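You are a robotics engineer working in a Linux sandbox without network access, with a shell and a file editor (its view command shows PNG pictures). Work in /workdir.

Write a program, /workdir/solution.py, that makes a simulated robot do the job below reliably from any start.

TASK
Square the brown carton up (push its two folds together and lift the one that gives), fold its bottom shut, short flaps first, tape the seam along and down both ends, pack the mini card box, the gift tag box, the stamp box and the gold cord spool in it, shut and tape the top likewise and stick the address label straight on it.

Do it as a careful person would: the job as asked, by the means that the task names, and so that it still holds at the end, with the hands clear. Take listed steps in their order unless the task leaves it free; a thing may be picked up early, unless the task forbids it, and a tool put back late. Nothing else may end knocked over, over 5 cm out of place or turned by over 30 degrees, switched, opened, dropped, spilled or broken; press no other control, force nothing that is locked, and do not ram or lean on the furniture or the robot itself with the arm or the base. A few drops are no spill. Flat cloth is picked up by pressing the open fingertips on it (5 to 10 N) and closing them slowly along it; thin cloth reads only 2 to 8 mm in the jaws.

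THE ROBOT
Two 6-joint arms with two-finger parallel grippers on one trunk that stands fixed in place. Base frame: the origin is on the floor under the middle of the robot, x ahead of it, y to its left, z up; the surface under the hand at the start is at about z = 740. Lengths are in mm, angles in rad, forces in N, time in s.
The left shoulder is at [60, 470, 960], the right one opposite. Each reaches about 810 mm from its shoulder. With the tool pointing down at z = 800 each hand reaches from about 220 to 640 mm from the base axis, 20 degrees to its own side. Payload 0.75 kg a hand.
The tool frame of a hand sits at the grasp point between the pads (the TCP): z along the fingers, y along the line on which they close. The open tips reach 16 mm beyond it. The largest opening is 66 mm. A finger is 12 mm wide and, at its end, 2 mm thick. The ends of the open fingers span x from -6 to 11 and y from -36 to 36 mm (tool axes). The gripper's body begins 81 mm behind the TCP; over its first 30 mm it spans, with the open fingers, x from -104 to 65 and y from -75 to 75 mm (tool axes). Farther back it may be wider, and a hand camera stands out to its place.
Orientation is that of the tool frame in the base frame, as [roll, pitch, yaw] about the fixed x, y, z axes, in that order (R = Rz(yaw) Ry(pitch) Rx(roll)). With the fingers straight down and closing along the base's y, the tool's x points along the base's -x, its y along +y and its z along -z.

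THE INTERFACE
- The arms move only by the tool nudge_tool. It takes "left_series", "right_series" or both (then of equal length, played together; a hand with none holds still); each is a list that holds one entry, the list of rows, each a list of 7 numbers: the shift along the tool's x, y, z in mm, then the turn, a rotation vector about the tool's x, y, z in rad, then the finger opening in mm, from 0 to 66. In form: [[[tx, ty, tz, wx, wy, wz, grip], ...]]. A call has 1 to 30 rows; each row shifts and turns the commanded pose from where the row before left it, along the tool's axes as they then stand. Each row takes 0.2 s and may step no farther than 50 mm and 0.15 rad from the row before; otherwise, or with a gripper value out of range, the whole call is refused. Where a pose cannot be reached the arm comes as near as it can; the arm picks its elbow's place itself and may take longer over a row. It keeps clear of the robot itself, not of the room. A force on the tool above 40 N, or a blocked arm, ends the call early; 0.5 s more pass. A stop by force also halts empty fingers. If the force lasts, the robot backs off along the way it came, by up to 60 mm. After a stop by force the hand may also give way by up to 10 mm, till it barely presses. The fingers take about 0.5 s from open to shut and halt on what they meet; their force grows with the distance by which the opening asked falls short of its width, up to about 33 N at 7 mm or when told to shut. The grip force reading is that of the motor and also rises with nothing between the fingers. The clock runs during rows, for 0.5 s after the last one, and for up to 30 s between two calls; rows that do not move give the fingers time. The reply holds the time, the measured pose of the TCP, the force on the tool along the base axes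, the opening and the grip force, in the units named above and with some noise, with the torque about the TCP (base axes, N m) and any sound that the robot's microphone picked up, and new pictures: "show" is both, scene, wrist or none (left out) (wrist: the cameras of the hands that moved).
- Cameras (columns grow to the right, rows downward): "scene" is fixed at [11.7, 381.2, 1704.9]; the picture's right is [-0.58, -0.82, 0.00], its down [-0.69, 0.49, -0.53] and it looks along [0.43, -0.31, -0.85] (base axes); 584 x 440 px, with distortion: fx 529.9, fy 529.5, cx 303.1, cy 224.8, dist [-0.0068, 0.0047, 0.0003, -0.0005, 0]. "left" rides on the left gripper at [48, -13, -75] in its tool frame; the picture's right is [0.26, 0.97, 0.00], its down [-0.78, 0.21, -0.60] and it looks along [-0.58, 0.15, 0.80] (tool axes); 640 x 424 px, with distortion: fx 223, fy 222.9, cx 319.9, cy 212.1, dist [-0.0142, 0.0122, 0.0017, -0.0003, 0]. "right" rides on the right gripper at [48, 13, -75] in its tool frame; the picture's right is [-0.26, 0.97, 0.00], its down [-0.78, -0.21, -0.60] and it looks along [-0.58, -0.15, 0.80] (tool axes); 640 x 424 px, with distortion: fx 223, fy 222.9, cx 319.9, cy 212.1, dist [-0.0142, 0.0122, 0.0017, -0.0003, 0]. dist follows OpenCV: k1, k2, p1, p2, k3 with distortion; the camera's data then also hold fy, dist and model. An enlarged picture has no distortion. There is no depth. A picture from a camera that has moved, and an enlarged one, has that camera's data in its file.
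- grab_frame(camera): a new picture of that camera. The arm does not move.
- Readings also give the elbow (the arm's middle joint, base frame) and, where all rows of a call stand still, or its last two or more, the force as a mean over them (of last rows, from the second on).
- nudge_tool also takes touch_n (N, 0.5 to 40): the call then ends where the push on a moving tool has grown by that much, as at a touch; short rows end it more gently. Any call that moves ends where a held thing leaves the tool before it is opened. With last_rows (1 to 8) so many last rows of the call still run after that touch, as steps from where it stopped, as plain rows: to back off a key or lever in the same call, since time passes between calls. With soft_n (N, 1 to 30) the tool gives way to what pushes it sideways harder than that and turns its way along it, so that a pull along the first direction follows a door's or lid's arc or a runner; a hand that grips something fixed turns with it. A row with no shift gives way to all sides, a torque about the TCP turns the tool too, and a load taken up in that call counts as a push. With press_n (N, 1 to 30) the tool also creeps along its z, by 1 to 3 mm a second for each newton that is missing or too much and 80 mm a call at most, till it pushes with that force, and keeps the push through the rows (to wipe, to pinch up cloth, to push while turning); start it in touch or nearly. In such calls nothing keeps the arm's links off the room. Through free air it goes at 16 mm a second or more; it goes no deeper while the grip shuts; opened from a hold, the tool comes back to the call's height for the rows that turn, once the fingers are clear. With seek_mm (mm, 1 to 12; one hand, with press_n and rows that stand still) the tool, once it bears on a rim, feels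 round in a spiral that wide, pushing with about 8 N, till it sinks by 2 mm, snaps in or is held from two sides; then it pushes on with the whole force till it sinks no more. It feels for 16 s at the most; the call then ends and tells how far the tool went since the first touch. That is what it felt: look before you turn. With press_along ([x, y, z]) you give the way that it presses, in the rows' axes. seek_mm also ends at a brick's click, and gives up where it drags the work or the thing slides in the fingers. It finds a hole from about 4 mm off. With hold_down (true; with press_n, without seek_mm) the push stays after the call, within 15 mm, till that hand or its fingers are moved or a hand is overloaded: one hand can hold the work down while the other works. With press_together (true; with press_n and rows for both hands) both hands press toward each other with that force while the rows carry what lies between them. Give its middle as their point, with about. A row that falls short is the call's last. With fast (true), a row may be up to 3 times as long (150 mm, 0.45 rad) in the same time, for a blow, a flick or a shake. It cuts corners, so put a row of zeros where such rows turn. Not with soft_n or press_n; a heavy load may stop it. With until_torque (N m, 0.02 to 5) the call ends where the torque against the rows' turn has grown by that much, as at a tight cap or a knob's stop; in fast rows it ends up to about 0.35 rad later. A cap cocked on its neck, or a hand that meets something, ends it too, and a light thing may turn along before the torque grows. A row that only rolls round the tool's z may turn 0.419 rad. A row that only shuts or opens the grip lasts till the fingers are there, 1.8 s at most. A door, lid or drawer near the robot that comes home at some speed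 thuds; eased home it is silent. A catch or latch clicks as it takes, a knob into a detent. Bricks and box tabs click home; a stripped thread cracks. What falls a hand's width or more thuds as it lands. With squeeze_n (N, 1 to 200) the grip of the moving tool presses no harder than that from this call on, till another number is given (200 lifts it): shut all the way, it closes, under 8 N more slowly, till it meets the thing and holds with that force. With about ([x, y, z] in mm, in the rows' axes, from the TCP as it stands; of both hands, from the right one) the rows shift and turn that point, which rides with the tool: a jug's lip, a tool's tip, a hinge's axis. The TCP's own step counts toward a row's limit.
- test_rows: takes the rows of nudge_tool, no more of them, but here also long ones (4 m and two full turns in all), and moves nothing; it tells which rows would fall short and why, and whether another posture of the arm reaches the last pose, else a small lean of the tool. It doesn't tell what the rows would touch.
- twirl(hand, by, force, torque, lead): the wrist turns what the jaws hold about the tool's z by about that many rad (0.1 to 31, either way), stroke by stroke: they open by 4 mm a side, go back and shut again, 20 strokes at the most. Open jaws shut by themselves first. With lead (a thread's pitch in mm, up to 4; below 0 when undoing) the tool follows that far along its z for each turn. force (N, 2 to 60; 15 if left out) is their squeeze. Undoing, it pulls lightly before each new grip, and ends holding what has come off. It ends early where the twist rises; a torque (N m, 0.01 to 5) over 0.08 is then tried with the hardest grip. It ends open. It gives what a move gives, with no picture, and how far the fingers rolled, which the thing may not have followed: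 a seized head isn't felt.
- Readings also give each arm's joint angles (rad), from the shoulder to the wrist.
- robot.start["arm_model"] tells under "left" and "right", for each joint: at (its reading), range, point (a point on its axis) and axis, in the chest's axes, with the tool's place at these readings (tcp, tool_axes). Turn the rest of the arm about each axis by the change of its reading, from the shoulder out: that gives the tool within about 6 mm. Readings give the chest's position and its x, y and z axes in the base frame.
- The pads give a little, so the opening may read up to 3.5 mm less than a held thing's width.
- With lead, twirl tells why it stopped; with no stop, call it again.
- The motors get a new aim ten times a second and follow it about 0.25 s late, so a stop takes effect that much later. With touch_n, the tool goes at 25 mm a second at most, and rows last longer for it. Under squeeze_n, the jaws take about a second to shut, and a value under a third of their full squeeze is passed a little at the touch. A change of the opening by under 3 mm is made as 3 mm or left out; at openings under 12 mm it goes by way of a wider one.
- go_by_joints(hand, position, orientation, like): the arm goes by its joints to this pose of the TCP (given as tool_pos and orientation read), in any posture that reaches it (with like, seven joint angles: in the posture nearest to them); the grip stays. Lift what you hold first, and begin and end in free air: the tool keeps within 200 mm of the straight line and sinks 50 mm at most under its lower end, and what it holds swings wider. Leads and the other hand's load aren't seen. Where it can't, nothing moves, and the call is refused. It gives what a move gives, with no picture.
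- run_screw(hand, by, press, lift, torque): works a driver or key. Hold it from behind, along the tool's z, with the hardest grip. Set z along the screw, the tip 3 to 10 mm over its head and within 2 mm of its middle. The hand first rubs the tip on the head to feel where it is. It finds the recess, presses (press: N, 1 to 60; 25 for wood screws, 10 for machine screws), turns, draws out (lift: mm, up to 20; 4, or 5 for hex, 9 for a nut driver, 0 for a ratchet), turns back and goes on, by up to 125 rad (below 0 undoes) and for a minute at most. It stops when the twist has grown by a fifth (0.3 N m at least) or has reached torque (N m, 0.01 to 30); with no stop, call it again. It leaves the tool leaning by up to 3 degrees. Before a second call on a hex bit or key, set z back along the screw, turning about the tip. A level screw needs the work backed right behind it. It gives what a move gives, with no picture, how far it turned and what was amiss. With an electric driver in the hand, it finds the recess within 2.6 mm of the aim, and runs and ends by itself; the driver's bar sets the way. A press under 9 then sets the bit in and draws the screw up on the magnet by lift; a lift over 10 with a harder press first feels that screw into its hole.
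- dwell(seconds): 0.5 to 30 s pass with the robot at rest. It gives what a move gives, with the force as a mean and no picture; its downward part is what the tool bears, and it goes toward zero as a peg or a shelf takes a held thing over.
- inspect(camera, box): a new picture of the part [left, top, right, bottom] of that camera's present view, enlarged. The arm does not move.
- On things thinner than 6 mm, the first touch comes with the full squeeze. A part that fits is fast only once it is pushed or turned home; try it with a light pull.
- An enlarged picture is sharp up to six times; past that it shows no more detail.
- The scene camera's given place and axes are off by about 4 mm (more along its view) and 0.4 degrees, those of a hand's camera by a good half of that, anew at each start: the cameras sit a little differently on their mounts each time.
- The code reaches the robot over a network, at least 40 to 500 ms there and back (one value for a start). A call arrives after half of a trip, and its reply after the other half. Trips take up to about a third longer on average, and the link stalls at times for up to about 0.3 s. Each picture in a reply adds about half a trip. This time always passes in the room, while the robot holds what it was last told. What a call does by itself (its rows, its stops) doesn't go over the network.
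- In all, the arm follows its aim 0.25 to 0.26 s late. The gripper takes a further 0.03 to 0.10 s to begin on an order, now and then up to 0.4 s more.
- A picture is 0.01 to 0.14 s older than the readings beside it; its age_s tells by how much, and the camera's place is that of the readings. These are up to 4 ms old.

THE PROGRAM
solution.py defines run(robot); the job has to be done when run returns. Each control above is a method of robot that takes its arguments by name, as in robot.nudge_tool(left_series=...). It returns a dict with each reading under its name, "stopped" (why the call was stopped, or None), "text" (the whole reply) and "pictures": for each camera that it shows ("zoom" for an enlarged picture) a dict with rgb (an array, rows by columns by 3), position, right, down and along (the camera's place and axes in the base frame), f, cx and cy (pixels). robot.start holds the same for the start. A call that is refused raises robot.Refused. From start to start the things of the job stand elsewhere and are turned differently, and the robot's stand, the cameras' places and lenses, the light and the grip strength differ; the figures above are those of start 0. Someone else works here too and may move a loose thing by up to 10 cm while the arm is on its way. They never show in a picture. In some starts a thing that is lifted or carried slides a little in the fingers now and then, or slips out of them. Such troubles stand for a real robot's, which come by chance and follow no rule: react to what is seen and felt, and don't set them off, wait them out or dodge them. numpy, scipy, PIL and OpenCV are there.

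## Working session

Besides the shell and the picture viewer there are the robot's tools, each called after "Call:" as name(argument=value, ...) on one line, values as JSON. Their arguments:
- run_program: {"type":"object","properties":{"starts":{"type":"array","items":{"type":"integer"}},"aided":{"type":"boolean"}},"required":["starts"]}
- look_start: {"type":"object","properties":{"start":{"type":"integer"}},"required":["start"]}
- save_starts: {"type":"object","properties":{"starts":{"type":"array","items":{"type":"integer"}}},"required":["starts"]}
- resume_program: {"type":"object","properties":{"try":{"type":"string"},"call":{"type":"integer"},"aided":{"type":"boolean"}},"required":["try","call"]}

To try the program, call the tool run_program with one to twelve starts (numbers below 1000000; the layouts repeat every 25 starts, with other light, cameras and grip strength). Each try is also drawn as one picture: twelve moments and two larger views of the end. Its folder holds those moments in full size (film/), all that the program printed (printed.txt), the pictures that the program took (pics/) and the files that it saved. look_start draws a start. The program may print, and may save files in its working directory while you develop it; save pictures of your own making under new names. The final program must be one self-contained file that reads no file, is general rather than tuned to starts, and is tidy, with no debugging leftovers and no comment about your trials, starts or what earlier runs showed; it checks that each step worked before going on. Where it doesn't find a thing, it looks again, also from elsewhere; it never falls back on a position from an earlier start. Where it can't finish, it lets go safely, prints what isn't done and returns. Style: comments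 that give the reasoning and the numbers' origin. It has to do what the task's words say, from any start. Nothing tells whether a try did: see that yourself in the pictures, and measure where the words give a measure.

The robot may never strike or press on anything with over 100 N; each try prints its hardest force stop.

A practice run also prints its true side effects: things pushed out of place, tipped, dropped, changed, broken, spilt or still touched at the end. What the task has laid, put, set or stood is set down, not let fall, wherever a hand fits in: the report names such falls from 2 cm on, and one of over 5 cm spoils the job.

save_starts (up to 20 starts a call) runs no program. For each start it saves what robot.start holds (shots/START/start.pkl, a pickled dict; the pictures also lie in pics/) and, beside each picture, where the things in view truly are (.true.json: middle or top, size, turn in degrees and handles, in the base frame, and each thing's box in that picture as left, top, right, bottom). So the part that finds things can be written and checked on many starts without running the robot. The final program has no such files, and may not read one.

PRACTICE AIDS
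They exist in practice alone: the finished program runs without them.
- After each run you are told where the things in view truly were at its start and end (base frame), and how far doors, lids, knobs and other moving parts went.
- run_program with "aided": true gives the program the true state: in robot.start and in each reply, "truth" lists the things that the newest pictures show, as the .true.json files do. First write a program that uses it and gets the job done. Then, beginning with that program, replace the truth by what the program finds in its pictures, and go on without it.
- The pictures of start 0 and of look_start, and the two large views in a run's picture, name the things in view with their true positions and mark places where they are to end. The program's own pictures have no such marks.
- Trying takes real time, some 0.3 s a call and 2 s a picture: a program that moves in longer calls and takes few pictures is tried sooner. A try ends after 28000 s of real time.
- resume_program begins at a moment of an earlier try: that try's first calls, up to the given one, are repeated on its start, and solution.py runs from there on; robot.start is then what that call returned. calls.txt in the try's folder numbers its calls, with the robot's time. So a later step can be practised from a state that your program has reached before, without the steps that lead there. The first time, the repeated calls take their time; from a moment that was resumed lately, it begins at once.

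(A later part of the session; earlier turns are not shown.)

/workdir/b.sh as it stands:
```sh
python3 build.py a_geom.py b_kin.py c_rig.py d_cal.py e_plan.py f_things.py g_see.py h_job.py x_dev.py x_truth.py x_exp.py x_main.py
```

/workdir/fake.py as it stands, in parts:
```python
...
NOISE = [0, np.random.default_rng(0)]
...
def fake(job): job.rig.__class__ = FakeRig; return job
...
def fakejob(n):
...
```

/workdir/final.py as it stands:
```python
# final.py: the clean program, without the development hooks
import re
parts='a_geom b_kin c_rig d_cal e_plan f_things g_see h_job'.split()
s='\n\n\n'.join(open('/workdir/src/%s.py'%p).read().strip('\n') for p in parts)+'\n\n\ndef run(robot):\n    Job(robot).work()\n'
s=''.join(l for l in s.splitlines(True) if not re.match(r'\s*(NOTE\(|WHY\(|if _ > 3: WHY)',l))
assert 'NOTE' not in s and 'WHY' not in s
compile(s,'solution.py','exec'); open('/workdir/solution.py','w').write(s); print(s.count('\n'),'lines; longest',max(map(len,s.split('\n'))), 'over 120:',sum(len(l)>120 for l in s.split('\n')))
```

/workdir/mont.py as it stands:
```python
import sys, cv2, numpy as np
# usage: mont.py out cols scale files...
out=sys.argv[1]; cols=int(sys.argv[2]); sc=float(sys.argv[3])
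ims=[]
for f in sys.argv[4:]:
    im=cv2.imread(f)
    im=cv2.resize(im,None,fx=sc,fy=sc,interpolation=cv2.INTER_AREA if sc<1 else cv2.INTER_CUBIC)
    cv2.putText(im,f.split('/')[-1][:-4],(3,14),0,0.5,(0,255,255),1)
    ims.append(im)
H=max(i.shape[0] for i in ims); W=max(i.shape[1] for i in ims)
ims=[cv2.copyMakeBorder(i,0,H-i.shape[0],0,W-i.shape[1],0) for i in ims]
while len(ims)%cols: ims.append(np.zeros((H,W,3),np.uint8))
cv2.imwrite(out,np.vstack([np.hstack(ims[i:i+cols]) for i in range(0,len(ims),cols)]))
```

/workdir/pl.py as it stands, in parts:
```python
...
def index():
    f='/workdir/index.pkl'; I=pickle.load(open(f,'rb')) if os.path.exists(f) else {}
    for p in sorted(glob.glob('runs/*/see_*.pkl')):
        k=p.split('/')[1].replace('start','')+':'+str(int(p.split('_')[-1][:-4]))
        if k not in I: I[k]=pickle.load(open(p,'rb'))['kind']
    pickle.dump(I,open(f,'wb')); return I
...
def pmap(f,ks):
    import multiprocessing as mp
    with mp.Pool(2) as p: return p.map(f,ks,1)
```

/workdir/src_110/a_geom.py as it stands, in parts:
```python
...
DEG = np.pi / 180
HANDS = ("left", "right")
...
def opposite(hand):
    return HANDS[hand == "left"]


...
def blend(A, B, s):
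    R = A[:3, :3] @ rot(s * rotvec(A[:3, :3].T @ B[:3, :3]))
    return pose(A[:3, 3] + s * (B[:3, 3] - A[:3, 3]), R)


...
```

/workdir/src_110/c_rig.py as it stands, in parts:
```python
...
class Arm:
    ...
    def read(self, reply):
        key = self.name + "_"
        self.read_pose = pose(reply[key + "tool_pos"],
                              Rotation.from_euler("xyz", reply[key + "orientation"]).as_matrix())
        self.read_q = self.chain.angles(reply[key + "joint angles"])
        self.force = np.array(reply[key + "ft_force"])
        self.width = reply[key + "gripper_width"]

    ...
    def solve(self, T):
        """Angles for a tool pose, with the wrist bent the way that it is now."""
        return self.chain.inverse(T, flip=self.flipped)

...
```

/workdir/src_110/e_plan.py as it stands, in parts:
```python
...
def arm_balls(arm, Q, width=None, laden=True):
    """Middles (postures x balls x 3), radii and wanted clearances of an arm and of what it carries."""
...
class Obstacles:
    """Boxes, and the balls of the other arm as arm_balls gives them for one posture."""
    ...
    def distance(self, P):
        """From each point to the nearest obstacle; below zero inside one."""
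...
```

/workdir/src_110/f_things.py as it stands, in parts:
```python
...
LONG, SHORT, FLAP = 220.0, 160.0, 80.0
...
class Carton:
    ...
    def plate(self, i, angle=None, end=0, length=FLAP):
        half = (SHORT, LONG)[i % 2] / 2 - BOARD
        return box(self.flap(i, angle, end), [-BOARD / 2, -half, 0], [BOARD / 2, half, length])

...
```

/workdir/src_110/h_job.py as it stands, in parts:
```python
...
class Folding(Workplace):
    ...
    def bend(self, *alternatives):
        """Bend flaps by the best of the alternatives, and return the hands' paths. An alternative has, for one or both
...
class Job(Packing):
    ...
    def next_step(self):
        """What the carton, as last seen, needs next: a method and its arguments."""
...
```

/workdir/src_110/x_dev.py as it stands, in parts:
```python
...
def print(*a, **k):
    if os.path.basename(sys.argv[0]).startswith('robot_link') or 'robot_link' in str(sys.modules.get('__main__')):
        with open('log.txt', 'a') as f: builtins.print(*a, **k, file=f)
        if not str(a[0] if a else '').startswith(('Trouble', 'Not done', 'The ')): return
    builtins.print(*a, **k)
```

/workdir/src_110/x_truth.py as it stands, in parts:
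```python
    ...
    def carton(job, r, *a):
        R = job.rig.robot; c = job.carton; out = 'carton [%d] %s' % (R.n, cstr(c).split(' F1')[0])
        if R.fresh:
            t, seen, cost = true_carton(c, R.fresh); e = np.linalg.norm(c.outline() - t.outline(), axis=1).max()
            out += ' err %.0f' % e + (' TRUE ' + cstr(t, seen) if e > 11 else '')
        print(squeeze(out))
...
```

View /workdir/v/a.png

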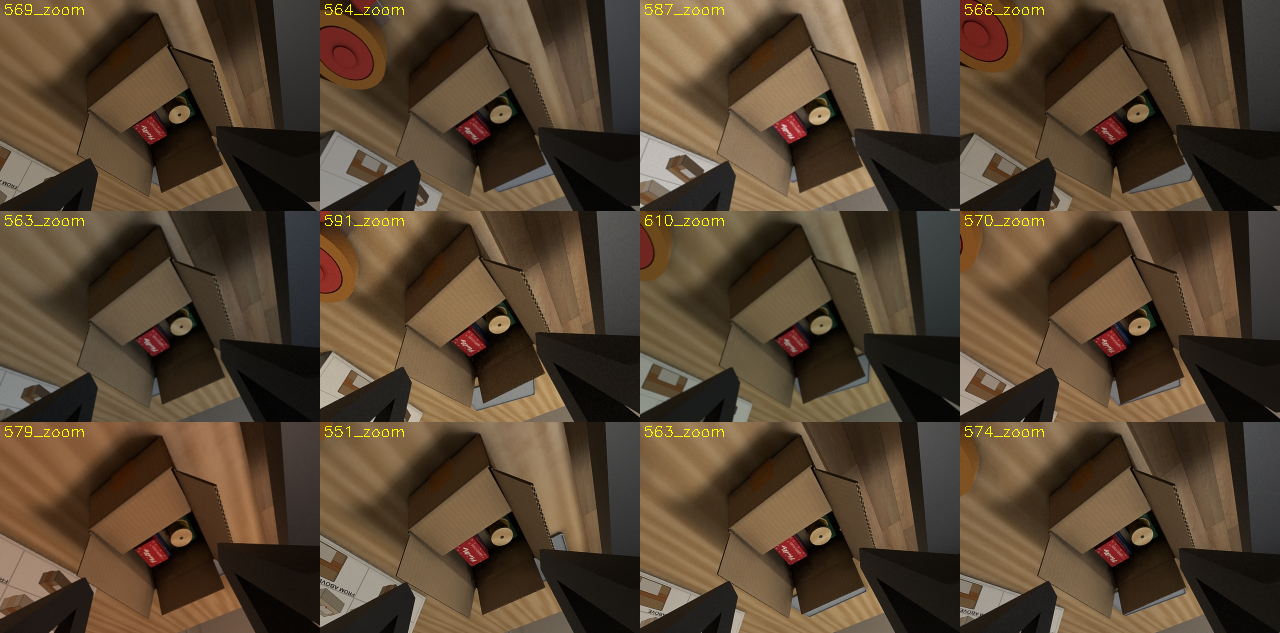

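View /workdir/v/b.png

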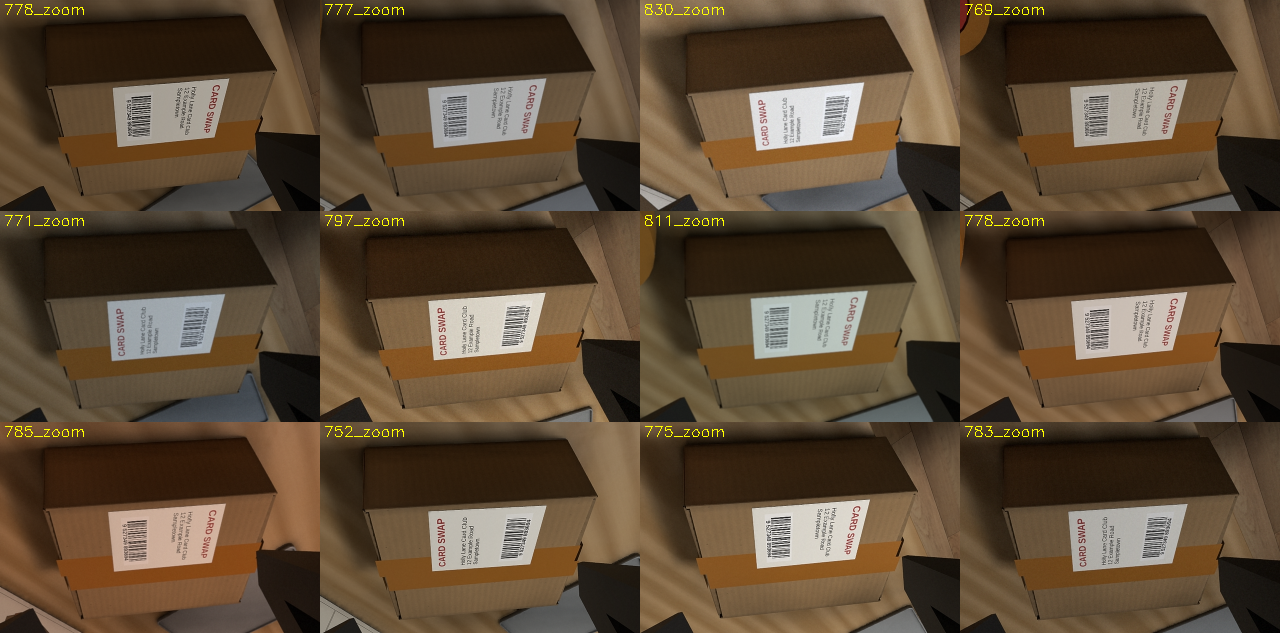

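```bash
cd /workdir && cat > solution.py <<'E'
def run(robot):
    s = robot.start
    for h in ("left", "right"):
        print(h, s[h + "_tool_pos"], s[h + "_ft_force"])
    for c in ("left", "right"):
        robot.grab_frame(camera=c)
    robot.inspect(camera="scene", box=[160, 80, 400, 260])
E
```

```text
(no output)
```

Call:
resume_program(try="110_start264", call=579)

```text
start 264: the program ran to its end; ended at 1208 s after 3 calls; force stops 0; side effects: swap left top is still touched; swap back top is still touched; picture: runs/111_start264/film.png
truly, at the start (base frame, mm): brown carton middle [469.0, -40.0, 742.0], turned -74.0 degrees; mini card box middle [567.0, 236.0, 761.0], turned -94.0 degrees; brown carton inside top [426.0, -53.0, 823.0], turned -74.0 degrees; gift tag box middle [477.0, 240.0, 758.0], turned -99.0 degrees; stamp box middle [394.0, 296.0, 759.0], turned -92.0 degrees; gold cord spool middle [384.0, 202.0, 761.0], turned 84.0 degrees; address label middle [371.0, -535.0, 815.0], turned -91.0 degrees; brown carton front bottom flap middle [381.0, -66.0, 742.0], turned to 0.0 degrees (shut 90.0, open 0.0); brown carton back bottom flap middle [426.0, -220.0, 751.0], turned to 0.0 degrees (shut 90.0, open 0.0); brown carton left bottom flap middle [376.0, -36.0, 748.0], turned to 0.0 degrees (shut 90.0, open 0.0); brown carton right bottom flap middle [438.0, -247.0, 745.0], turned to -0.0 degrees (shut 90.0, open 0.0); goods tray middle [477.0, 245.0, 745.0], turned -96.0 degrees; brown carton left wall middle [460.0, -12.0, 748.0], turned to 2.0 degrees (shut 90.0, open 0.0); brown carton back wall middle [514.0, -194.0, 751.0], turned to 178.0 degrees (shut 90.0, open 0.0); brown carton left top flap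 middle [544.0, 13.0, 748.0], turned to 0.0 degrees (shut 90.0, open 0.0); brown carton front top flap middle [556.0, -15.0, 742.0], turned to 0.0 degrees (shut 90.0, open 0.0)
truly, at the end (base frame, mm): brown carton middle [466.0, 19.0, 792.0], turned -36.0 degrees; gift tag box middle [370.0, -59.0, 761.0], turned 144.0 degrees; stamp box middle [416.0, -5.0, 795.0], turned -36.0 degrees; gold cord spool middle [371.0, -58.0, 792.0], turned 87.0 degrees; address label middle [371.0, -535.0, 815.0], turned -91.0 degrees; brown carton left top flap middle [361.0, -5.0, 826.0], turned to 109.4 degrees (shut 90.0, open 0.0); brown carton back top flap middle [379.0, -111.0, 883.0], turned to 11.1 degrees (shut 90.0, open 0.0); brown carton left wall middle [330.0, 17.0, 792.0], turned to 87.6 degrees (shut 90.0, open 0.0); brown carton front top flap middle [474.0, 30.0, 881.0], turned to -20.1 degrees (shut 90.0, open 0.0); brown carton back wall middle [374.0, -117.0, 792.0], turned to 92.4 degrees (shut 90.0, open 0.0); brown carton back bottom flap middle [398.0, -84.0, 742.0], turned to 90.0 degrees (shut 90.0, open 0.0); brown carton right top flap middle [477.0, -92.0, 836.0], turned to 93.8 degrees (shut 90.0, open 0.0); brown carton right bottom flap middle [477.0, -92.0, 745.0], turned to 89.7 degrees (shut 90.0, open 0.0); brown carton right wall middle [510.0, -115.0, 792.0], turned to 87.6 degrees (shut 90.0, open 0.0); goods tray middle [477.0, 245.0, 745.0], turned -96.0 degrees; red tape gun middle [491.0, -383.0, 769.0], turned -2.0 degrees
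truly, parts that move: brown carton front bottom flap turns from 90 (shut) to 0 (open) degrees: 0 at the start, -48.6 to 90.4 on the way, 90 at the end; brown carton back bottom flap turns from 90 (shut) to 0 (open) degrees: 0 at the start, -40.5 to 90.4 on the way, 90 at the end; brown carton left bottom flap turns from 90 (shut) to 0 (open) degrees: 0 at the start, 0 to 152.2 on the way, 89.7 at the end; brown carton right bottom flap turns from 90 (shut) to 0 (open) degrees: -0 at the start, -0.1 to 154 on the way, 89.7 at the end; brown carton left wall turns from 90 (shut) to 0 (open) degrees: 2 at the start, 2 to 135 on the way, 87.6 at the end; brown carton back wall turns from 90 (shut) to 0 (open) degrees: 178 at the start, 45 to 178 on the way, 92.4 at the end; brown carton left top flap turns from 90 (shut) to 0 (open) degrees: 0 at the start, 0 to 109.4 on the way, 109.4 at the end; brown carton front top flap turns from 90 (shut) to 0 (open) degrees: 0 at the start, -39.8 to 3 on the way, -20.1 at the end
left [374.8, 12.4, 846.4] [-5.7, 15.8, 24.3]
right [342.7, -92.5, 920.4] [-5.8, -8.8, 1.9]
```

```bash
cd /workdir && python3 final.py && cmp solution.py src_110/solution_110.py && echo same; ls runs/111_start264/pics; python3 mont.py v/a.png 3 0.75 $(ls runs/111_start264/pics/*.png | sort -V | tail -3)
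```

```text
2801 lines; longest 120 over 120: 0
same
632_left.json
632_left.png
633_right.json
633_right.png
634_zoom.json
634_zoom.png
```

View /workdir/v/a.png

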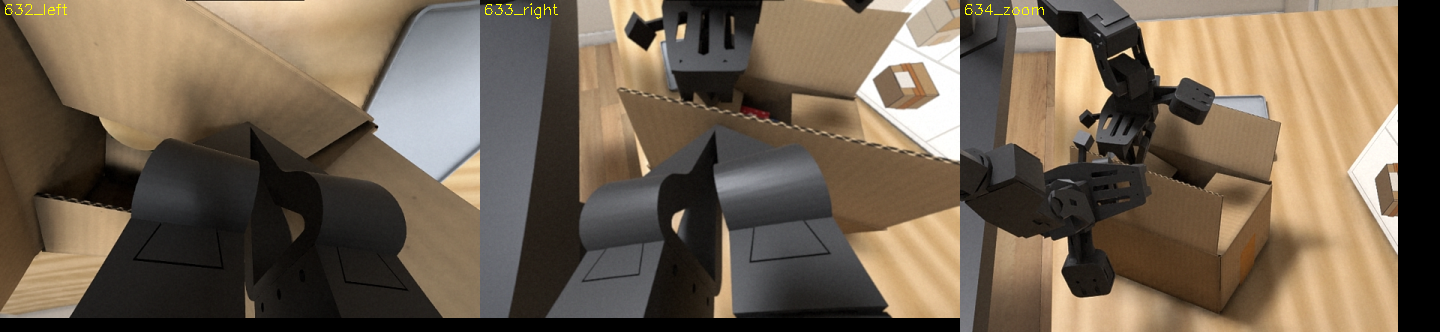

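```bash
cd /workdir && cat > probe.py <<'E'
def run(robot):
    s = robot.start
    for h in ("left", "right"):
        print(h, s[h + "_tool_pos"], s[h + "_orientation"], s[h + "_ft_force"])
    for c in ("left", "right"):
        robot.grab_frame(camera=c)
    robot.inspect(camera="scene", box=[190, 100, 350, 220])
E
cp probe.py solution.py; grep -n -A14 "^def stances\|^def gripping" src/e_plan.py; grep -n -A22 "def boxes" src/f_things.py; grep -n -A28 "^def choose_both" src/e_plan.py
```

```text
103:def stances(z, spread, closing=None, step=10):
104-    """Tool rotations that lean from z, with costs; they close as nearly as can be along `closing`, or any way."""
105-    if closing is not None:
106-        return [(cost, axes(d, y=s * np.asarray(closing))) for cost, d in leans(z, spread, step) for s in (1, -1)]
107-    return [(cost, axes(d, x=[0.3, 0.1, 1]) @ rz(a * DEG)) for cost, d in leans(z, spread, step)
108-            for a in range(0, 360, 30)]
109-
110-
111:def gripping(normal):
112-    """Tool rotations, with costs, in which the pads touch a face, and not just the slippery fingers: those that lean
113-    mainly about the line on which they close."""
114-    R = axes(-normal, x=[0.3, 0.1, 1])
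115-    return [((lean / 30) ** 2 + abs(cant) / 10, R @ rz(a * DEG) @ rx(cant * DEG) @ ry(lean * DEG))
116-            for a in range(0, 360, 15) for lean in range(-30, 31, 10) for cant in (-5, 0, 5)]
117-
118-
119-def strain(arm, q):
120-    """Cost of a posture near a joint stop, near the stretched arm or with the wrist straight."""
121-    chain = arm.chain
122-    room = min(chain.room(q), chain.room(q - arm.offset), abs(q[4]) - 8 * DEG) / DEG
123-    spare = (chain.upper + chain.fore) * (1 - np.cos((q[2] - chain.crook) / 2))       # mm of reach that are left
124-    return 100.0 if room < 4 or spare < 12 else max(0.0, 18 - room, (32 - spare) * 0.8) ** 2 / 150
125-
57:    def boxes(self, stubs=()):
58-        """Walls and flaps. stubs names flaps of end 0 that a hand works on; of these only the inner half counts."""
59-        return self.walls() + [self.plate(i, None, end, FLAP / (1 + (end == 0 and i in stubs)))
60-                               for i in range(4) for end in (0, 1)]
61-
62-    def solids(self):
63-        """All that shows edges. The tape is 48 mm wide and reaches halfway down the walls."""
64-        x, z = LONG / 2 + BOARD + 0.3, WALL_HALF[1] + BOARD + 0.3
65-        return self.boxes() + [box(self.T, [-x, -24, 0], [x, 24, sign * z])
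66-                               for taped, sign in zip(self.taped, (1, -1)) if taped]
67-
68-    def thing(self):
69-        """The carton as a rigid Thing, in a level frame at its middle."""
70-        solids = placed(pose(-self.T[:3, 3]), self.solids())
71-        walls = np.array([T[:3, 3] for T, _ in solids[:4]])
72-        return Thing(solids, {"brown": walls}, solids, self.T[2, 3] - TABLE, ASKEW)
73-
74-    def carried(self, F):
75-        """The carton when that level frame has gone to F."""
76-        return self.but(T=F @ pose(R=self.T[:3, :3]))
77-
78-    def outline(self):
79-        return box_corners(self.boxes())
169:def choose_both(arms, tasks, scenes, width=None, limit=12.0):
170-    """As choose, for two arms that move together; tasks has options and path by hand. Each has first pick once."""
171-    best, chosen = 2 * limit, None
172-    for first, second in (HANDS, HANDS[::-1]):
173-        cost, choice = choose(arms[first], *tasks[first], scenes, width, min(limit, best))
174-        if choice is None:
175-            break
176-        shared = [scene.beside(arm_balls(arms[first], arms[first].solve(T), width))
177-                  for scene, T in zip(scenes, tasks[first][1](choice))]
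178-        more, other = choose(arms[second], *tasks[second], shared, width, min(limit, best - cost))
179-        if other is not None:
180-            best, chosen = cost + more, {first: choice, second: other}
181-    return best, chosen
182-
183-
184-def route(arm, goal, scene):
185-    """Postures through which the arm gets to the goal. Each of its balls keeps 15 mm more than wanted (20 mm at least),
186-    except near the ends, where it may be as close as it is there."""
187-    start = arm.aim_q
188-    ends, radii, wanted = arm_balls(arm, [start, goal])
189-    spare = scene.distance(ends) - radii - 2
190-
191-    def free(a, b):
192-        middles = arm_balls(arm, np.linspace(a, b, int(np.abs(a - b).max() / 0.035) + 3))[0]
193-        needed = (spare + 0.06 * np.linalg.norm(middles[:, None] - ends, axis=-1)).min(1)
194-        return bool((scene.distance(middles) - radii >= np.minimum(np.maximum(wanted + 15, 20), needed)).all())
195-
196-    def length(*postures):
197-        return sum(np.linalg.norm((a - b) * [1, 1, 1, 0.4, 0.4, 0.3]) for a, b in zip(postures, postures[1:]))
```

Call:
resume_program(try="110_start264", call=580)

```text
start 264: the program ran to its end; ended at 1213 s after 3 calls; force stops 1, the hardest at 40 N; side effects: swap left top is still touched; picture: runs/112_start264/film.png
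truly, at the start (base frame, mm): brown carton middle [469.0, -40.0, 742.0], turned -74.0 degrees; mini card box middle [567.0, 236.0, 761.0], turned -94.0 degrees; brown carton inside top [426.0, -53.0, 823.0], turned -74.0 degrees; gift tag box middle [477.0, 240.0, 758.0], turned -99.0 degrees; stamp box middle [394.0, 296.0, 759.0], turned -92.0 degrees; gold cord spool middle [384.0, 202.0, 761.0], turned 84.0 degrees; address label middle [371.0, -535.0, 815.0], turned -91.0 degrees; brown carton front bottom flap middle [381.0, -66.0, 742.0], turned to 0.0 degrees (shut 90.0, open 0.0); brown carton back bottom flap middle [426.0, -220.0, 751.0], turned to 0.0 degrees (shut 90.0, open 0.0); brown carton left bottom flap middle [376.0, -36.0, 748.0], turned to 0.0 degrees (shut 90.0, open 0.0); brown carton right bottom flap middle [438.0, -247.0, 745.0], turned to -0.0 degrees (shut 90.0, open 0.0); goods tray middle [477.0, 245.0, 745.0], turned -96.0 degrees; brown carton left wall middle [460.0, -12.0, 748.0], turned to 2.0 degrees (shut 90.0, open 0.0); brown carton back wall middle [514.0, -194.0, 751.0], turned to 178.0 degrees (shut 90.0, open 0.0); brown carton left top flap middle [544.0, 13.0, 748.0], turned to 0.0 degrees (shut 90.0, open 0.0); brown carton front top flap middle [556.0, -15.0, 742.0], turned to 0.0 degrees (shut 90.0, open 0.0)
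truly, at the end (base frame, mm): brown carton middle [480.0, 76.0, 792.0], turned -19.0 degrees; gold cord spool middle [412.0, -26.0, 792.0], turned 104.0 degrees; address label middle [371.0, -535.0, 815.0], turned -91.0 degrees; brown carton left top flap middle [387.0, 23.0, 826.0], turned to 108.5 degrees (shut 90.0, open 0.0); brown carton back top flap middle [433.0, -79.0, 884.0], turned to 3.2 degrees (shut 90.0, open 0.0); brown carton left wall middle [350.0, 34.0, 792.0], turned to 87.6 degrees (shut 90.0, open 0.0); brown carton back wall middle [433.0, -81.0, 792.0], turned to 92.4 degrees (shut 90.0, open 0.0); brown carton front top flap middle [484.0, 89.0, 881.0], turned to -20.1 degrees (shut 90.0, open 0.0); brown carton right top flap middle [523.0, -27.0, 836.0], turned to 93.7 degrees (shut 90.0, open 0.0); brown carton right bottom flap middle [523.0, -27.0, 745.0], turned to 89.7 degrees (shut 90.0, open 0.0); brown carton right wall middle [562.0, -39.0, 792.0], turned to 87.6 degrees (shut 90.0, open 0.0); goods tray middle [477.0, 245.0, 745.0], turned -96.0 degrees; red tape gun middle [491.0, -383.0, 769.0], turned -2.0 degrees; carton leaflet middle [824.0, -113.0, 873.0], turned -85.0 degrees
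truly, parts that move: brown carton front bottom flap turns from 90 (shut) to 0 (open) degrees: 0 at the start, 0 to 0 on the way, 0 at the end; brown carton back bottom flap turns from 90 (shut) to 0 (open) degrees: 0 at the start, 0 to 0 on the way, 0 at the end; brown carton left bottom flap turns from 90 (shut) to 0 (open) degrees: 0 at the start, 0 to 0 on the way, 0 at the end; brown carton right bottom flap turns from 90 (shut) to 0 (open) degrees: -0 at the start, -0 to 89.7 on the way, 89.7 at the end; brown carton left wall turns from 90 (shut) to 0 (open) degrees: 2 at the start, 2 to 87.6 on the way, 87.6 at the end; brown carton back wall turns from 90 (shut) to 0 (open) degrees: 178 at the start, 92.4 to 178 on the way, 92.4 at the end; brown carton left top flap turns from 90 (shut) to 0 (open) degrees: 0 at the start, 0 to 109.4 on the way, 108.5 at the end; brown carton front top flap turns from 90 (shut) to 0 (open) degrees: 0 at the start, -20.1 to 0 on the way, -20.1 at the end
left [403.6, 37.0, 843.2] [3.08, 0.019, 2.82] [-5.0, 4.4, 1.6]
right [378.1, -75.1, 849.4] [2.709, -1.035, 1.675] [-0.3, -2.3, -1.0]
```

```bash
cd /workdir && python3 final.py; python3 mont.py v/a.png 3 0.75 $(ls runs/112_start264/pics/*.png | sort -V | tail -3)
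```

```text
2801 lines; longest 120 over 120: 0
```

View /workdir/v/a.png

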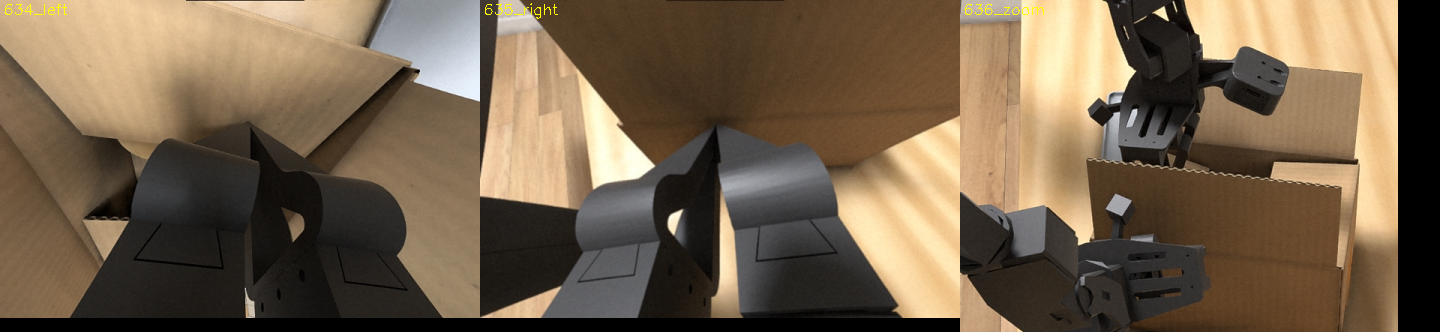

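```bash
cd /workdir && sed -n 1,100p src/e_plan.py; sed -n 126,168p src/e_plan.py; cat dall.py | head -50; grep -h "plan (\?\[\?[02],[13]" runs/109_*/log.txt | cut -c1-170 | head -14
```

```text
# ---------------------------------------------------------------------------
# Keeping clear. An arm is covered by balls, everything else by boxes (pose, half size).
# ---------------------------------------------------------------------------
TIP = 16.0      # the fingertips reach this far beyond the TCP


def tip_pose(point, R):
    """Tool pose that has the middle of its fingertips at this point."""
    return pose(np.asarray(point, float) - TIP * R[:, 2], R)


def box(T, low, high):
    """The box between two corners given in the frame T."""
    low, high = np.array(low, float), np.array(high, float)
    return T @ pose((low + high) / 2), np.abs(high - low) / 2


def cylinder(T, radius, low, high):
    """As box, round the z axis of T; its half size has only two numbers."""
    return T @ pose((low + high) / 2 * Z), np.array([radius, (high - low) / 2])


def placed(T, solids):
    return [(T @ F, half) for F, half in solids]


def box_corners(boxes):
    signs = np.array([[i, j, k] for i in (-1, 1) for j in (-1, 1) for k in (-1, 1)])
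    return np.concatenate([at(T, signs * half) for T, half in boxes])


def hand_balls(width, side):
    """Rows of x, y, z, radius (tool frame) and the clearance wanted, which is least near the fingertips."""
    balls = [(2, j * width / 2, TIP - 3, 6, -12) for j in (-1, 1)]      # the tips themselves are meant to touch
    for back in (9, 16, 25, 36, 50, 66, 82):
        # Seen in the hand cameras: a finger widens and thickens by 0.39 mm for each mm behind its tip.
        wide, thick = min(4 + 0.39 * back, 28), min(2 + 0.39 * back, 26)
        balls += [(i * (wide - thick / 2), j * (width + thick) / 2, TIP - back, thick / 2, 0.12 * (back - 9))
                  for i in (-1, 0, 1) for j in (-1, 1)]
    balls += [(x, y, -86, 14, 10) for x in (-8, 8) for y in (-62, -40, -14, 14, 40, 62)]               # rail
    balls += [(x, y, -78, 5, 10) for x in (-16, 16) for y in (-71, 71)]
    balls += [(56, -13 * side, -81, 15, 10), (35, -13 * side, -95, 14, 10)]                            # camera
    balls += [(x, y, z, 20, 10) for x in (-50, -74, -98) for y in (-9, 9) for z in (-108, -132)]       # bracket
    balls += [(0, 0, -120, 28, 12), (0, 0, -160, 38, 12), (0, 0, -200, 44, 12)]                        # wrist
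    return np.array(balls, float)


def arm_balls(arm, Q, width=None, laden=True):
    """Middles (postures x balls x 3), radii and wanted clearances of an arm and of what it carries."""
    chain, Q = arm.chain, np.atleast_2d(Q)
    hand = hand_balls(arm.grip if width is None else width, chain.side)
    if laden and arm.carried is not None:
        hand = np.vstack([hand, arm.carried])
    upper = Rotation.from_euler("ZY", np.c_[Q[:, 0], Q[:, 1] + chain.crook]).as_matrix()
    fore = Rotation.from_euler("ZY", np.c_[Q[:, 0], Q[:, 1] + Q[:, 2]]).as_matrix()
    R = fore @ Rotation.from_euler("ZYZ", Q[:, 3:]).as_matrix()
    elbow = chain.shoulder + chain.upper * upper[:, :, 2]
    wrist = elbow + chain.fore * fore[:, :, 2]
    share = np.linspace(0, 0.84, 6)[None, :, None]
    middles = np.concatenate([wrist[:, None] + (hand[:, :3] + chain.hand * Z) @ R.transpose(0, 2, 1),
                              elbow[:, None] + share * (wrist - elbow)[:, None]], 1)
    return middles, np.r_[hand[:, 3], [42.0] * 6], np.r_[hand[:, 4], [15.0] * 6]


class Obstacles:
    """Boxes, and the balls of the other arm as arm_balls gives them for one posture."""

    def __init__(self, boxes, other=None):
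        self.frames = np.array([inv(T)[:3] for T, _ in boxes])
        self.halves = np.array([half for _, half in boxes])
        self.other = other

    def beside(self, other):
        both = copy.copy(self)
        both.other = other
        return both

    def distance(self, P):
        """From each point to the nearest obstacle; below zero inside one."""
        local = (P @ self.frames[:, :, :3].reshape(-1, 3).T).reshape(P.shape[:-1] + (-1, 3)) + self.frames[:, :, 3]
        beyond = np.abs(local) - self.halves
        d = (np.linalg.norm(np.maximum(beyond, 0), axis=-1) + np.minimum(beyond.max(-1), 0)).min(-1)
        if self.other is not None:
            middles, radii, _ = self.other
            apart = cdist(P.reshape(-1, 3), middles[0]) - radii - 12     # the robot keeps a margin to itself
            d = np.minimum(d, apart.min(-1).reshape(d.shape))
        return d

    def crowding(self, balls):
        """For each posture, by how much (mm) the arm comes nearer than it should."""
        middles, radii, wanted = balls
        return (radii + wanted - self.distance(middles)).max(-1)


def leans(z, spread, step=10):
    """Directions up to `spread` degrees from z, each with a cost that is 1 at 30 degrees."""
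    R = axes(z, x=[0.3, 0.1, 1])
    return [((tilt / 30) ** 2, R @ rz(a) @ ry(tilt * DEG) @ Z) for tilt in np.arange(0, spread + 1, step)
            for a in np.linspace(0, 2 * np.pi, max(1, round(360 * np.sin(tilt * DEG) / step)), endpoint=False)]

def within_reach(arm, T, shift):
    """As much of this shift from the pose T as the arm can follow."""
    shares = (s for s in (1, 0.85, 0.7, 0.55, 0.4) if strain(arm, arm.solve(shifted(T, s * shift))) < 50)
    return shift * next(shares, 0.2)


def choose(arm, options, path, scenes, width=None, limit=12.0, steady=True):
    """The best of the options (cost, choice): path(choice) gives tool poses, each to keep clear of its scene.

    Returns the cost and the choice; 3 mm of missing clearance cost as much as a lean of 30 degrees, and the joints'
    travel breaks ties. On a steady path no joint may swing round between two poses.
    """
    best, chosen, known = limit, None, {}

    def rate(k, T):
        key = (k, T.round(3).tobytes())      # many options share their first or their last pose
        if key not in known:
            q = arm.solve(T)
            cost = strain(arm, q)
            if cost < best:
                scene = scenes if isinstance(scenes, Obstacles) else scenes[k]
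                cost += max(0.0, scene.crowding(arm_balls(arm, q, width))[0]) / 3
            known[key] = cost, q
        return known[key]

    for cost, choice in sorted(options, key=lambda option: option[0]):
        if cost >= best:
            break
        poses, worst, Q = path(choice), 0.0, {}
        for k in [0, len(poses) - 1] + list(range(1, len(poses) - 1)):
            extra, Q[k] = rate(k, poses[k])
            worst = max(worst, extra)
            if cost + worst >= best:
                break
        else:
            steps = np.abs(np.diff([Q[k] for k in sorted(Q)], axis=0))
            cost += worst + 0.03 * np.abs(Q[0] - arm.aim_q).sum() + 0.1 * steps.sum()
            if cost < best and not (steady and (steps > 1.2).any()):
                best, chosen = cost, choice
    return best, chosen


# dall.py noise seed [layouts]: dry run of whole job on layouts; prints troubles, limits and high costs
exec(open('/workdir/fake.py').read())
import io, contextlib
def one(n):
    NOISE[:] = float(sys.argv[1]), np.random.default_rng(int(sys.argv[2]) + 100 * n)
    job = fakejob(n); o = '%d:' % n
    if job is None: return o + ' -'
    for k in range(40):
        s = job.next_step(); f = io.StringIO(); t0 = time.process_time()
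        try:
            with contextlib.redirect_stdout(f): s[0](*s[1:])
        except Trouble as t: return o + ' TROUBLE %s %s %s' % (s[0].__name__, t, cstr(job.carton))
        L = f.getvalue().split('\n'); c = [(float(m[2]), m[1]) for l in L if (m := re.match(r' +((?:pick|pack|label|square|slide|plan \[.*,).*?) (\d+\.\d\d) ', l))]
        if c and max(c)[0] > 4 and s[0].__name__ != 'flare': o += ' %s(%s %.1f)' % (s[0].__name__, max(c)[1][:22], max(c)[0])
        if time.process_time() - t0 > 12: o += ' %s(%.0fs)' % (s[0].__name__, time.process_time() - t0)
        for l in L:
            if '!!' in l: o += '\n   ' + squeeze(l)
        if job.done: return o + ' ok %d steps %d rows' % (k + 1, job.rig.rows)
    return o + ' LOOP ' + s[0].__name__
for r in pmap(one, [int(a) for a in sys.argv[3:]] or range(25)): print(r)
```

```bash
cd /workdir && grep -h "plan" runs/109_start25[0-3]/log.txt | grep "left.*right\|right.*left" | cut -c1-200 | head -12; cat > r5.py <<'E'
# clearance of each hand to the other hand's whole flap in two-handed bends
exec(open('/workdir/fake.py').read())
import io, contextlib
def one(n):
    NOISE[:] = float(sys.argv[1]), np.random.default_rng(int(sys.argv[2]) + 100 * n)
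    job = fakejob(n); o = ['%d:' % n]
    if job is None: return o[0] + ' -'
    plan = job.plan; bend = job.bend; last = []
    def p(tasks, cartons, walls):
        r = plan(tasks, cartons, walls); last.append((r, cartons, walls)); return r
    def b(*alts):
        last.clear(); paths = bend(*alts)
        if len(paths) == 2:
            (cost, _), cartons, walls = next(l for l in last if l[0][1] is paths)
            walls = walls if isinstance(walls, dict) else dict(zip(alts[[l[0][1] is paths for l in last].index(True)], walls))
            s = ''
            for h in HANDS:
                arm, w, d = job.rig.arms[h], walls[opposite(h)], []
                for k in range(len(cartons) - 1):
                    for u in np.linspace(0, 1, 6):
                        m, r, _ = arm_balls(arm, arm.solve(blend(paths[h][k], paths[h][k + 1], u)), 0.0)
                        a = (1 - u) * cartons[k].folds[0, w] + u * cartons[k + 1].folds[0, w]
                        e = Obstacles([cartons[k].plate(w, a, 0, FLAP)]).distance(m[0]) - r
                        d.append((e.min(), a / DEG, e.argmin()))
                s += ' %s %3.0f@%.0f#%d' % (h[0], *min(d))
            o.append('[%.1f%s]' % (cost, s))
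        return paths
    job.plan, job.bend = p, b
    for k in range(40):
        s = job.next_step(); f = io.StringIO()
        if s[0].__name__ == 'seal' and job.carton.taped[1]: break
        try:
            with contextlib.redirect_stdout(f): s[0](*s[1:])
        except Trouble as t: o.append('TROUBLE %s %s' % (s[0].__name__, t)); break
    return ' '.join(o)
for r in pmap(one, [int(a) for a in sys.argv[3:]] or range(25)): print(r)
E
sh b.sh; head -5 fake.py | cut -c1-200; time python3 r5.py 1 0 14 9 4 12 18 20; python3 final.py
```

```text
   plan [3, 1] 2.30 (left,(0,10,-1)) (right,(z[ 0.13  0.49 -0.86] y[-0.81  0.55  0.19],0,-20))
   plan [3, 1] 2.29 (left,(z[ 0.31 -0.49 -0.81] y[0.87 0.48 0.05],0,0)) (right,(20,-30,1))
   plan [np.int64(1), np.int64(3)] 0.92 (left,(0,-20,1)) (right,(z[ 0.32  0.55 -0.77] y[-0.88 -0.12 -0.46],0,0))
   plan [3, 1] 3.18 (right,(z[ 0.38  0.47 -0.79] y[-0.89  0.4  -0.19],0,0)) (left,(-20,30,-1))
   plan [3, 1] 1.31 (right,(0,-10,1)) (left,(z[ 0.17 -0.24 -0.96] y[-0.94  0.26 -0.23],0,20))
   plan [2, np.int64(3)] 2.70 (right,(z[ 0.68  0.47 -0.56] y[ 0.52 -0.85 -0.07],0,-40)) (left,(z[-0.2  -0.01 -0.98] y[-0.98  0.09  0.2 ],-26))
   plan [3, 1] 2.31 (right,(z[ 0.39  0.47 -0.79] y[-0.66  0.74  0.12],0,0)) (left,(-20,30,-1))
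   plan [3, 1] 2.29 (left,(z[ 0.31 -0.49 -0.81] y[0.87 0.48 0.05],0,0)) (right,(20,-30,1))
   plan [np.int64(1), np.int64(3)] 0.91 (left,(0,-20,1)) (right,(z[ 0.32  0.56 -0.76] y[-0.88 -0.12 -0.46],0,0))
   plan [3, 1] 3.07 (right,(z[ 0.39  0.47 -0.79] y[-0.89  0.41 -0.19],0,0)) (left,(-20,30,-1))
   plan [3, 1] 1.64 (left,(z[ 0.17 -0.24 -0.96] y[0.96 0.24 0.11],0,0)) (right,(20,-30,1))
   plan [2, np.int64(3)] 1.96 (right,(z[ 0.68  0.47 -0.56] y[ 0.52 -0.85 -0.07],0,-40)) (left,(z[-0.18  0.16 -0.97] y[-0.98  0.11  0.19],-32))
# a stand-in robot without physics: arms go exactly where told, perception is ideal. For checking plans offline.
exec(open('/workdir/pl.py').read())
class FakeRig(Rig):
    def call(self, control, **kw): return {'stopped': None, 'text': ''}
    def jump(self, h, q): a = self.arms[h]; a.aim_q = q; a.read_q = q - a.offset; return True
14: [2.2 l  45@0#57 r  96@10#58] [1.0 l  62@29#58 r  95@8#0] [1.7 l  98@10#57 r  66@0#58] [1.3 l  12@25#72 r  22@108#0]
9: [2.1 l  47@0#57 r  96@10#58] [1.0 l  61@29#58 r  94@8#0] [1.5 l  72@0#59 r  96@10#58] [1.6 l  15@45#60 r  22@108#0]
4: [2.1 l  46@0#57 r  96@10#58] [0.8 l  67@29#58 r  95@8#0] [1.4 l  71@0#59 r  96@10#58] [1.4 l  15@45#60 r  23@108#2]
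12: [2.5 l  92@10#59 r  68@0#59] [1.1 l  62@29#58 r  95@8#0] [1.3 l  71@0#59 r  96@10#58] [1.8 l  16@71#31 r  24@108#2]
18: [2.0 l  55@0#58 r  92@10#58] [1.0 l  62@29#58 r  95@8#0] [1.5 l  70@0#59 r  95@10#58] [2.2 l  11@41#60 r  21@108#2]
20: [2.2 l  45@0#57 r  92@10#58] [1.0 l  60@29#58 r  92@8#0] [1.6 l  94@10#57 r  62@0#59] [1.2 l   6@77#20 r  15@108#0]
2801 lines; longest 120 over 120: 0
real	3m9.629s
user	5m20.901s
sys	0m4.308s
```

```bash
cd /workdir && cat > solution.py <<'E'
import numpy as np
from scipy.spatial.transform import Rotation
def run(robot):
    s = robot.start
    print([s[h + "_joint angles"] for h in ("left", "right")])
    R = Rotation.from_euler("xyz", s["right_orientation"]).as_matrix()
    d = R.T @ np.array([0.59, 0.81, -0.35]) * 2
    for k in range(6):
        r = robot.nudge_tool(right_series=[[[*map(float, d), 0, 0, 0, 0]] * 4], show="scene")
        t = {x["name"]: x for x in r["truth"]} if isinstance(r["truth"], list) else r["truth"]
        f = t.get("brown carton back top flap")
        print(r["left_tool_pos"], r["left_ft_force"], r["right_tool_pos"], r["right_ft_force"], str({k: v for k, v in f.items() if k not in ("name", "box", "size")})[:150])
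        if k in (0, 2, 5):
            robot.inspect(camera="right", box=[220, 60, 400, 180])
            robot.inspect(camera="scene", box=[190, 120, 290, 195])
E
```

```text
(no output)
```

Call:
resume_program(try="110_start264", call=579, aided=true)

```text
start 264: the program ran to its end; ended at 1220 s after 12 calls; force stops 1, the hardest at 40 N; side effects: swap left top is still touched; swap back top is still touched; picture: runs/113_start264/film.png
truly, at the start (base frame, mm): brown carton middle [469.0, -40.0, 742.0], turned -74.0 degrees; mini card box middle [567.0, 236.0, 761.0], turned -94.0 degrees; brown carton inside top [426.0, -53.0, 823.0], turned -74.0 degrees; gift tag box middle [477.0, 240.0, 758.0], turned -99.0 degrees; stamp box middle [394.0, 296.0, 759.0], turned -92.0 degrees; gold cord spool middle [384.0, 202.0, 761.0], turned 84.0 degrees; address label middle [371.0, -535.0, 815.0], turned -91.0 degrees; brown carton front bottom flap middle [381.0, -66.0, 742.0], turned to 0.0 degrees (shut 90.0, open 0.0); brown carton back bottom flap middle [426.0, -220.0, 751.0], turned to 0.0 degrees (shut 90.0, open 0.0); brown carton left bottom flap middle [376.0, -36.0, 748.0], turned to 0.0 degrees (shut 90.0, open 0.0); brown carton right bottom flap middle [438.0, -247.0, 745.0], turned to -0.0 degrees (shut 90.0, open 0.0); goods tray middle [477.0, 245.0, 745.0], turned -96.0 degrees; brown carton left wall middle [460.0, -12.0, 748.0], turned to 2.0 degrees (shut 90.0, open 0.0); brown carton back wall middle [514.0, -194.0, 751.0], turned to 178.0 degrees (shut 90.0, open 0.0); brown carton left top flap middle [544.0, 13.0, 748.0], turned to 0.0 degrees (shut 90.0, open 0.0); brown carton front top flap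 middle [556.0, -15.0, 742.0], turned to 0.0 degrees (shut 90.0, open 0.0)
truly, at the end (base frame, mm): brown carton middle [478.0, 47.0, 792.0], turned -27.0 degrees; address label middle [371.0, -535.0, 815.0], turned -91.0 degrees; brown carton left top flap middle [380.0, 7.0, 827.0], turned to 107.5 degrees (shut 90.0, open 0.0); brown carton back top flap middle [417.0, -88.0, 881.0], turned to 21.8 degrees (shut 90.0, open 0.0); brown carton left wall middle [344.0, 24.0, 792.0], turned to 87.6 degrees (shut 90.0, open 0.0); brown carton front top flap middle [485.0, 60.0, 881.0], turned to -20.1 degrees (shut 90.0, open 0.0); brown carton back wall middle [410.0, -101.0, 792.0], turned to 92.4 degrees (shut 90.0, open 0.0); brown carton right top flap middle [507.0, -61.0, 836.0], turned to 93.7 degrees (shut 90.0, open 0.0); brown carton right bottom flap middle [507.0, -61.0, 745.0], turned to 89.7 degrees (shut 90.0, open 0.0); brown carton right wall middle [544.0, -78.0, 792.0], turned to 87.6 degrees (shut 90.0, open 0.0); goods tray middle [477.0, 245.0, 745.0], turned -96.0 degrees; red tape gun middle [491.0, -383.0, 769.0], turned -2.0 degrees; carton leaflet middle [824.0, -113.0, 873.0], turned -85.0 degrees
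truly, parts that move: brown carton front bottom flap turns from 90 (shut) to 0 (open) degrees: 0 at the start, 0 to 0 on the way, 0 at the end; brown carton back bottom flap turns from 90 (shut) to 0 (open) degrees: 0 at the start, 0 to 0 on the way, 0 at the end; brown carton left bottom flap turns from 90 (shut) to 0 (open) degrees: 0 at the start, 0 to 0 on the way, 0 at the end; brown carton right bottom flap turns from 90 (shut) to 0 (open) degrees: -0 at the start, -0 to 89.8 on the way, 89.7 at the end; brown carton left wall turns from 90 (shut) to 0 (open) degrees: 2 at the start, 2 to 87.6 on the way, 87.6 at the end; brown carton back wall turns from 90 (shut) to 0 (open) degrees: 178 at the start, 92.4 to 178 on the way, 92.4 at the end; brown carton left top flap turns from 90 (shut) to 0 (open) degrees: 0 at the start, 0 to 109.5 on the way, 107.5 at the end; brown carton front top flap turns from 90 (shut) to 0 (open) degrees: 0 at the start, -20.1 to 0 on the way, -20.1 at the end
[[0.979, 0.85, 0.0, 0.948, -0.031, 1.354, 0.614], [0.756, 0.209, 0.0, 2.286, 2.363, 0.616, 0.218]]
[374.8, 12.4, 846.4] [-5.7, 17.3, 23.7] [346.8, -86.2, 917.3] [-9.2, -10.4, 1.8] {'centre': [381.0, -107.0, 882.0], 'handles': [[387.0, -100.0, 913.0]], 'moves': 'turns', 'axis': [-0.81, 0.59, 0.0], 'pivot': [374.0, -117.0, 843.0],
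[378.2, 14.3, 846.4] [0.8, 10.9, 24.2] [349.3, -84.2, 911.3] [-18.1, -24.5, 7.3] {'centre': [388.0, -105.0, 882.0], 'handles': [[394.0, -97.0, 913.0]], 'moves': 'turns', 'axis': [-0.83, 0.56, 0.0], 'pivot': [382.0, -115.0, 843.0], 
[385.0, 16.9, 845.6] [3.1, 12.1, 21.5] [354.5, -79.8, 909.5] [-17.3, -25.7, 8.7] {'centre': [398.0, -101.0, 882.0], 'handles': [[403.0, -92.0, 912.0]], 'moves': 'turns', 'axis': [-0.85, 0.53, 0.0], 'pivot': [391.0, -112.0, 843.0], 
[392.0, 21.6, 844.7] [4.7, 14.0, 21.5] [360.7, -74.7, 907.5] [-19.9, -27.6, 9.8] {'centre': [407.0, -95.0, 881.0], 'handles': [[412.0, -85.0, 911.0]], 'moves': 'turns', 'axis': [-0.87, 0.49, 0.0], 'pivot': [400.0, -107.0, 843.0], '
[397.0, 26.4, 845.5] [-3.1, 5.7, 1.7] [366.7, -71.6, 908.1] [1.5, 0.7, -1.5] {'centre': [413.0, -91.0, 881.0], 'handles': [[418.0, -80.0, 911.0]], 'moves': 'turns', 'axis': [-0.88, 0.47, 0.0], 'pivot': [406.0, -104.0, 843.0], '
[399.7, 28.6, 845.6] [-1.5, 5.3, 0.5] [369.5, -69.0, 906.9] [-9.3, -11.8, 4.1] {'centre': [417.0, -88.0, 881.0], 'handles': [[422.0, -77.0, 911.0]], 'moves': 'turns', 'axis': [-0.89, 0.45, 0.0], 'pivot': [410.0, -101.0, 843.0], '
```

```bash
cd /workdir && python3 final.py; python3 mont.py v/a.png 2 0.8 $(ls runs/113_start264/pics/*zoom.png | sort -V)
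```

```text
2801 lines; longest 120 over 120: 0
```

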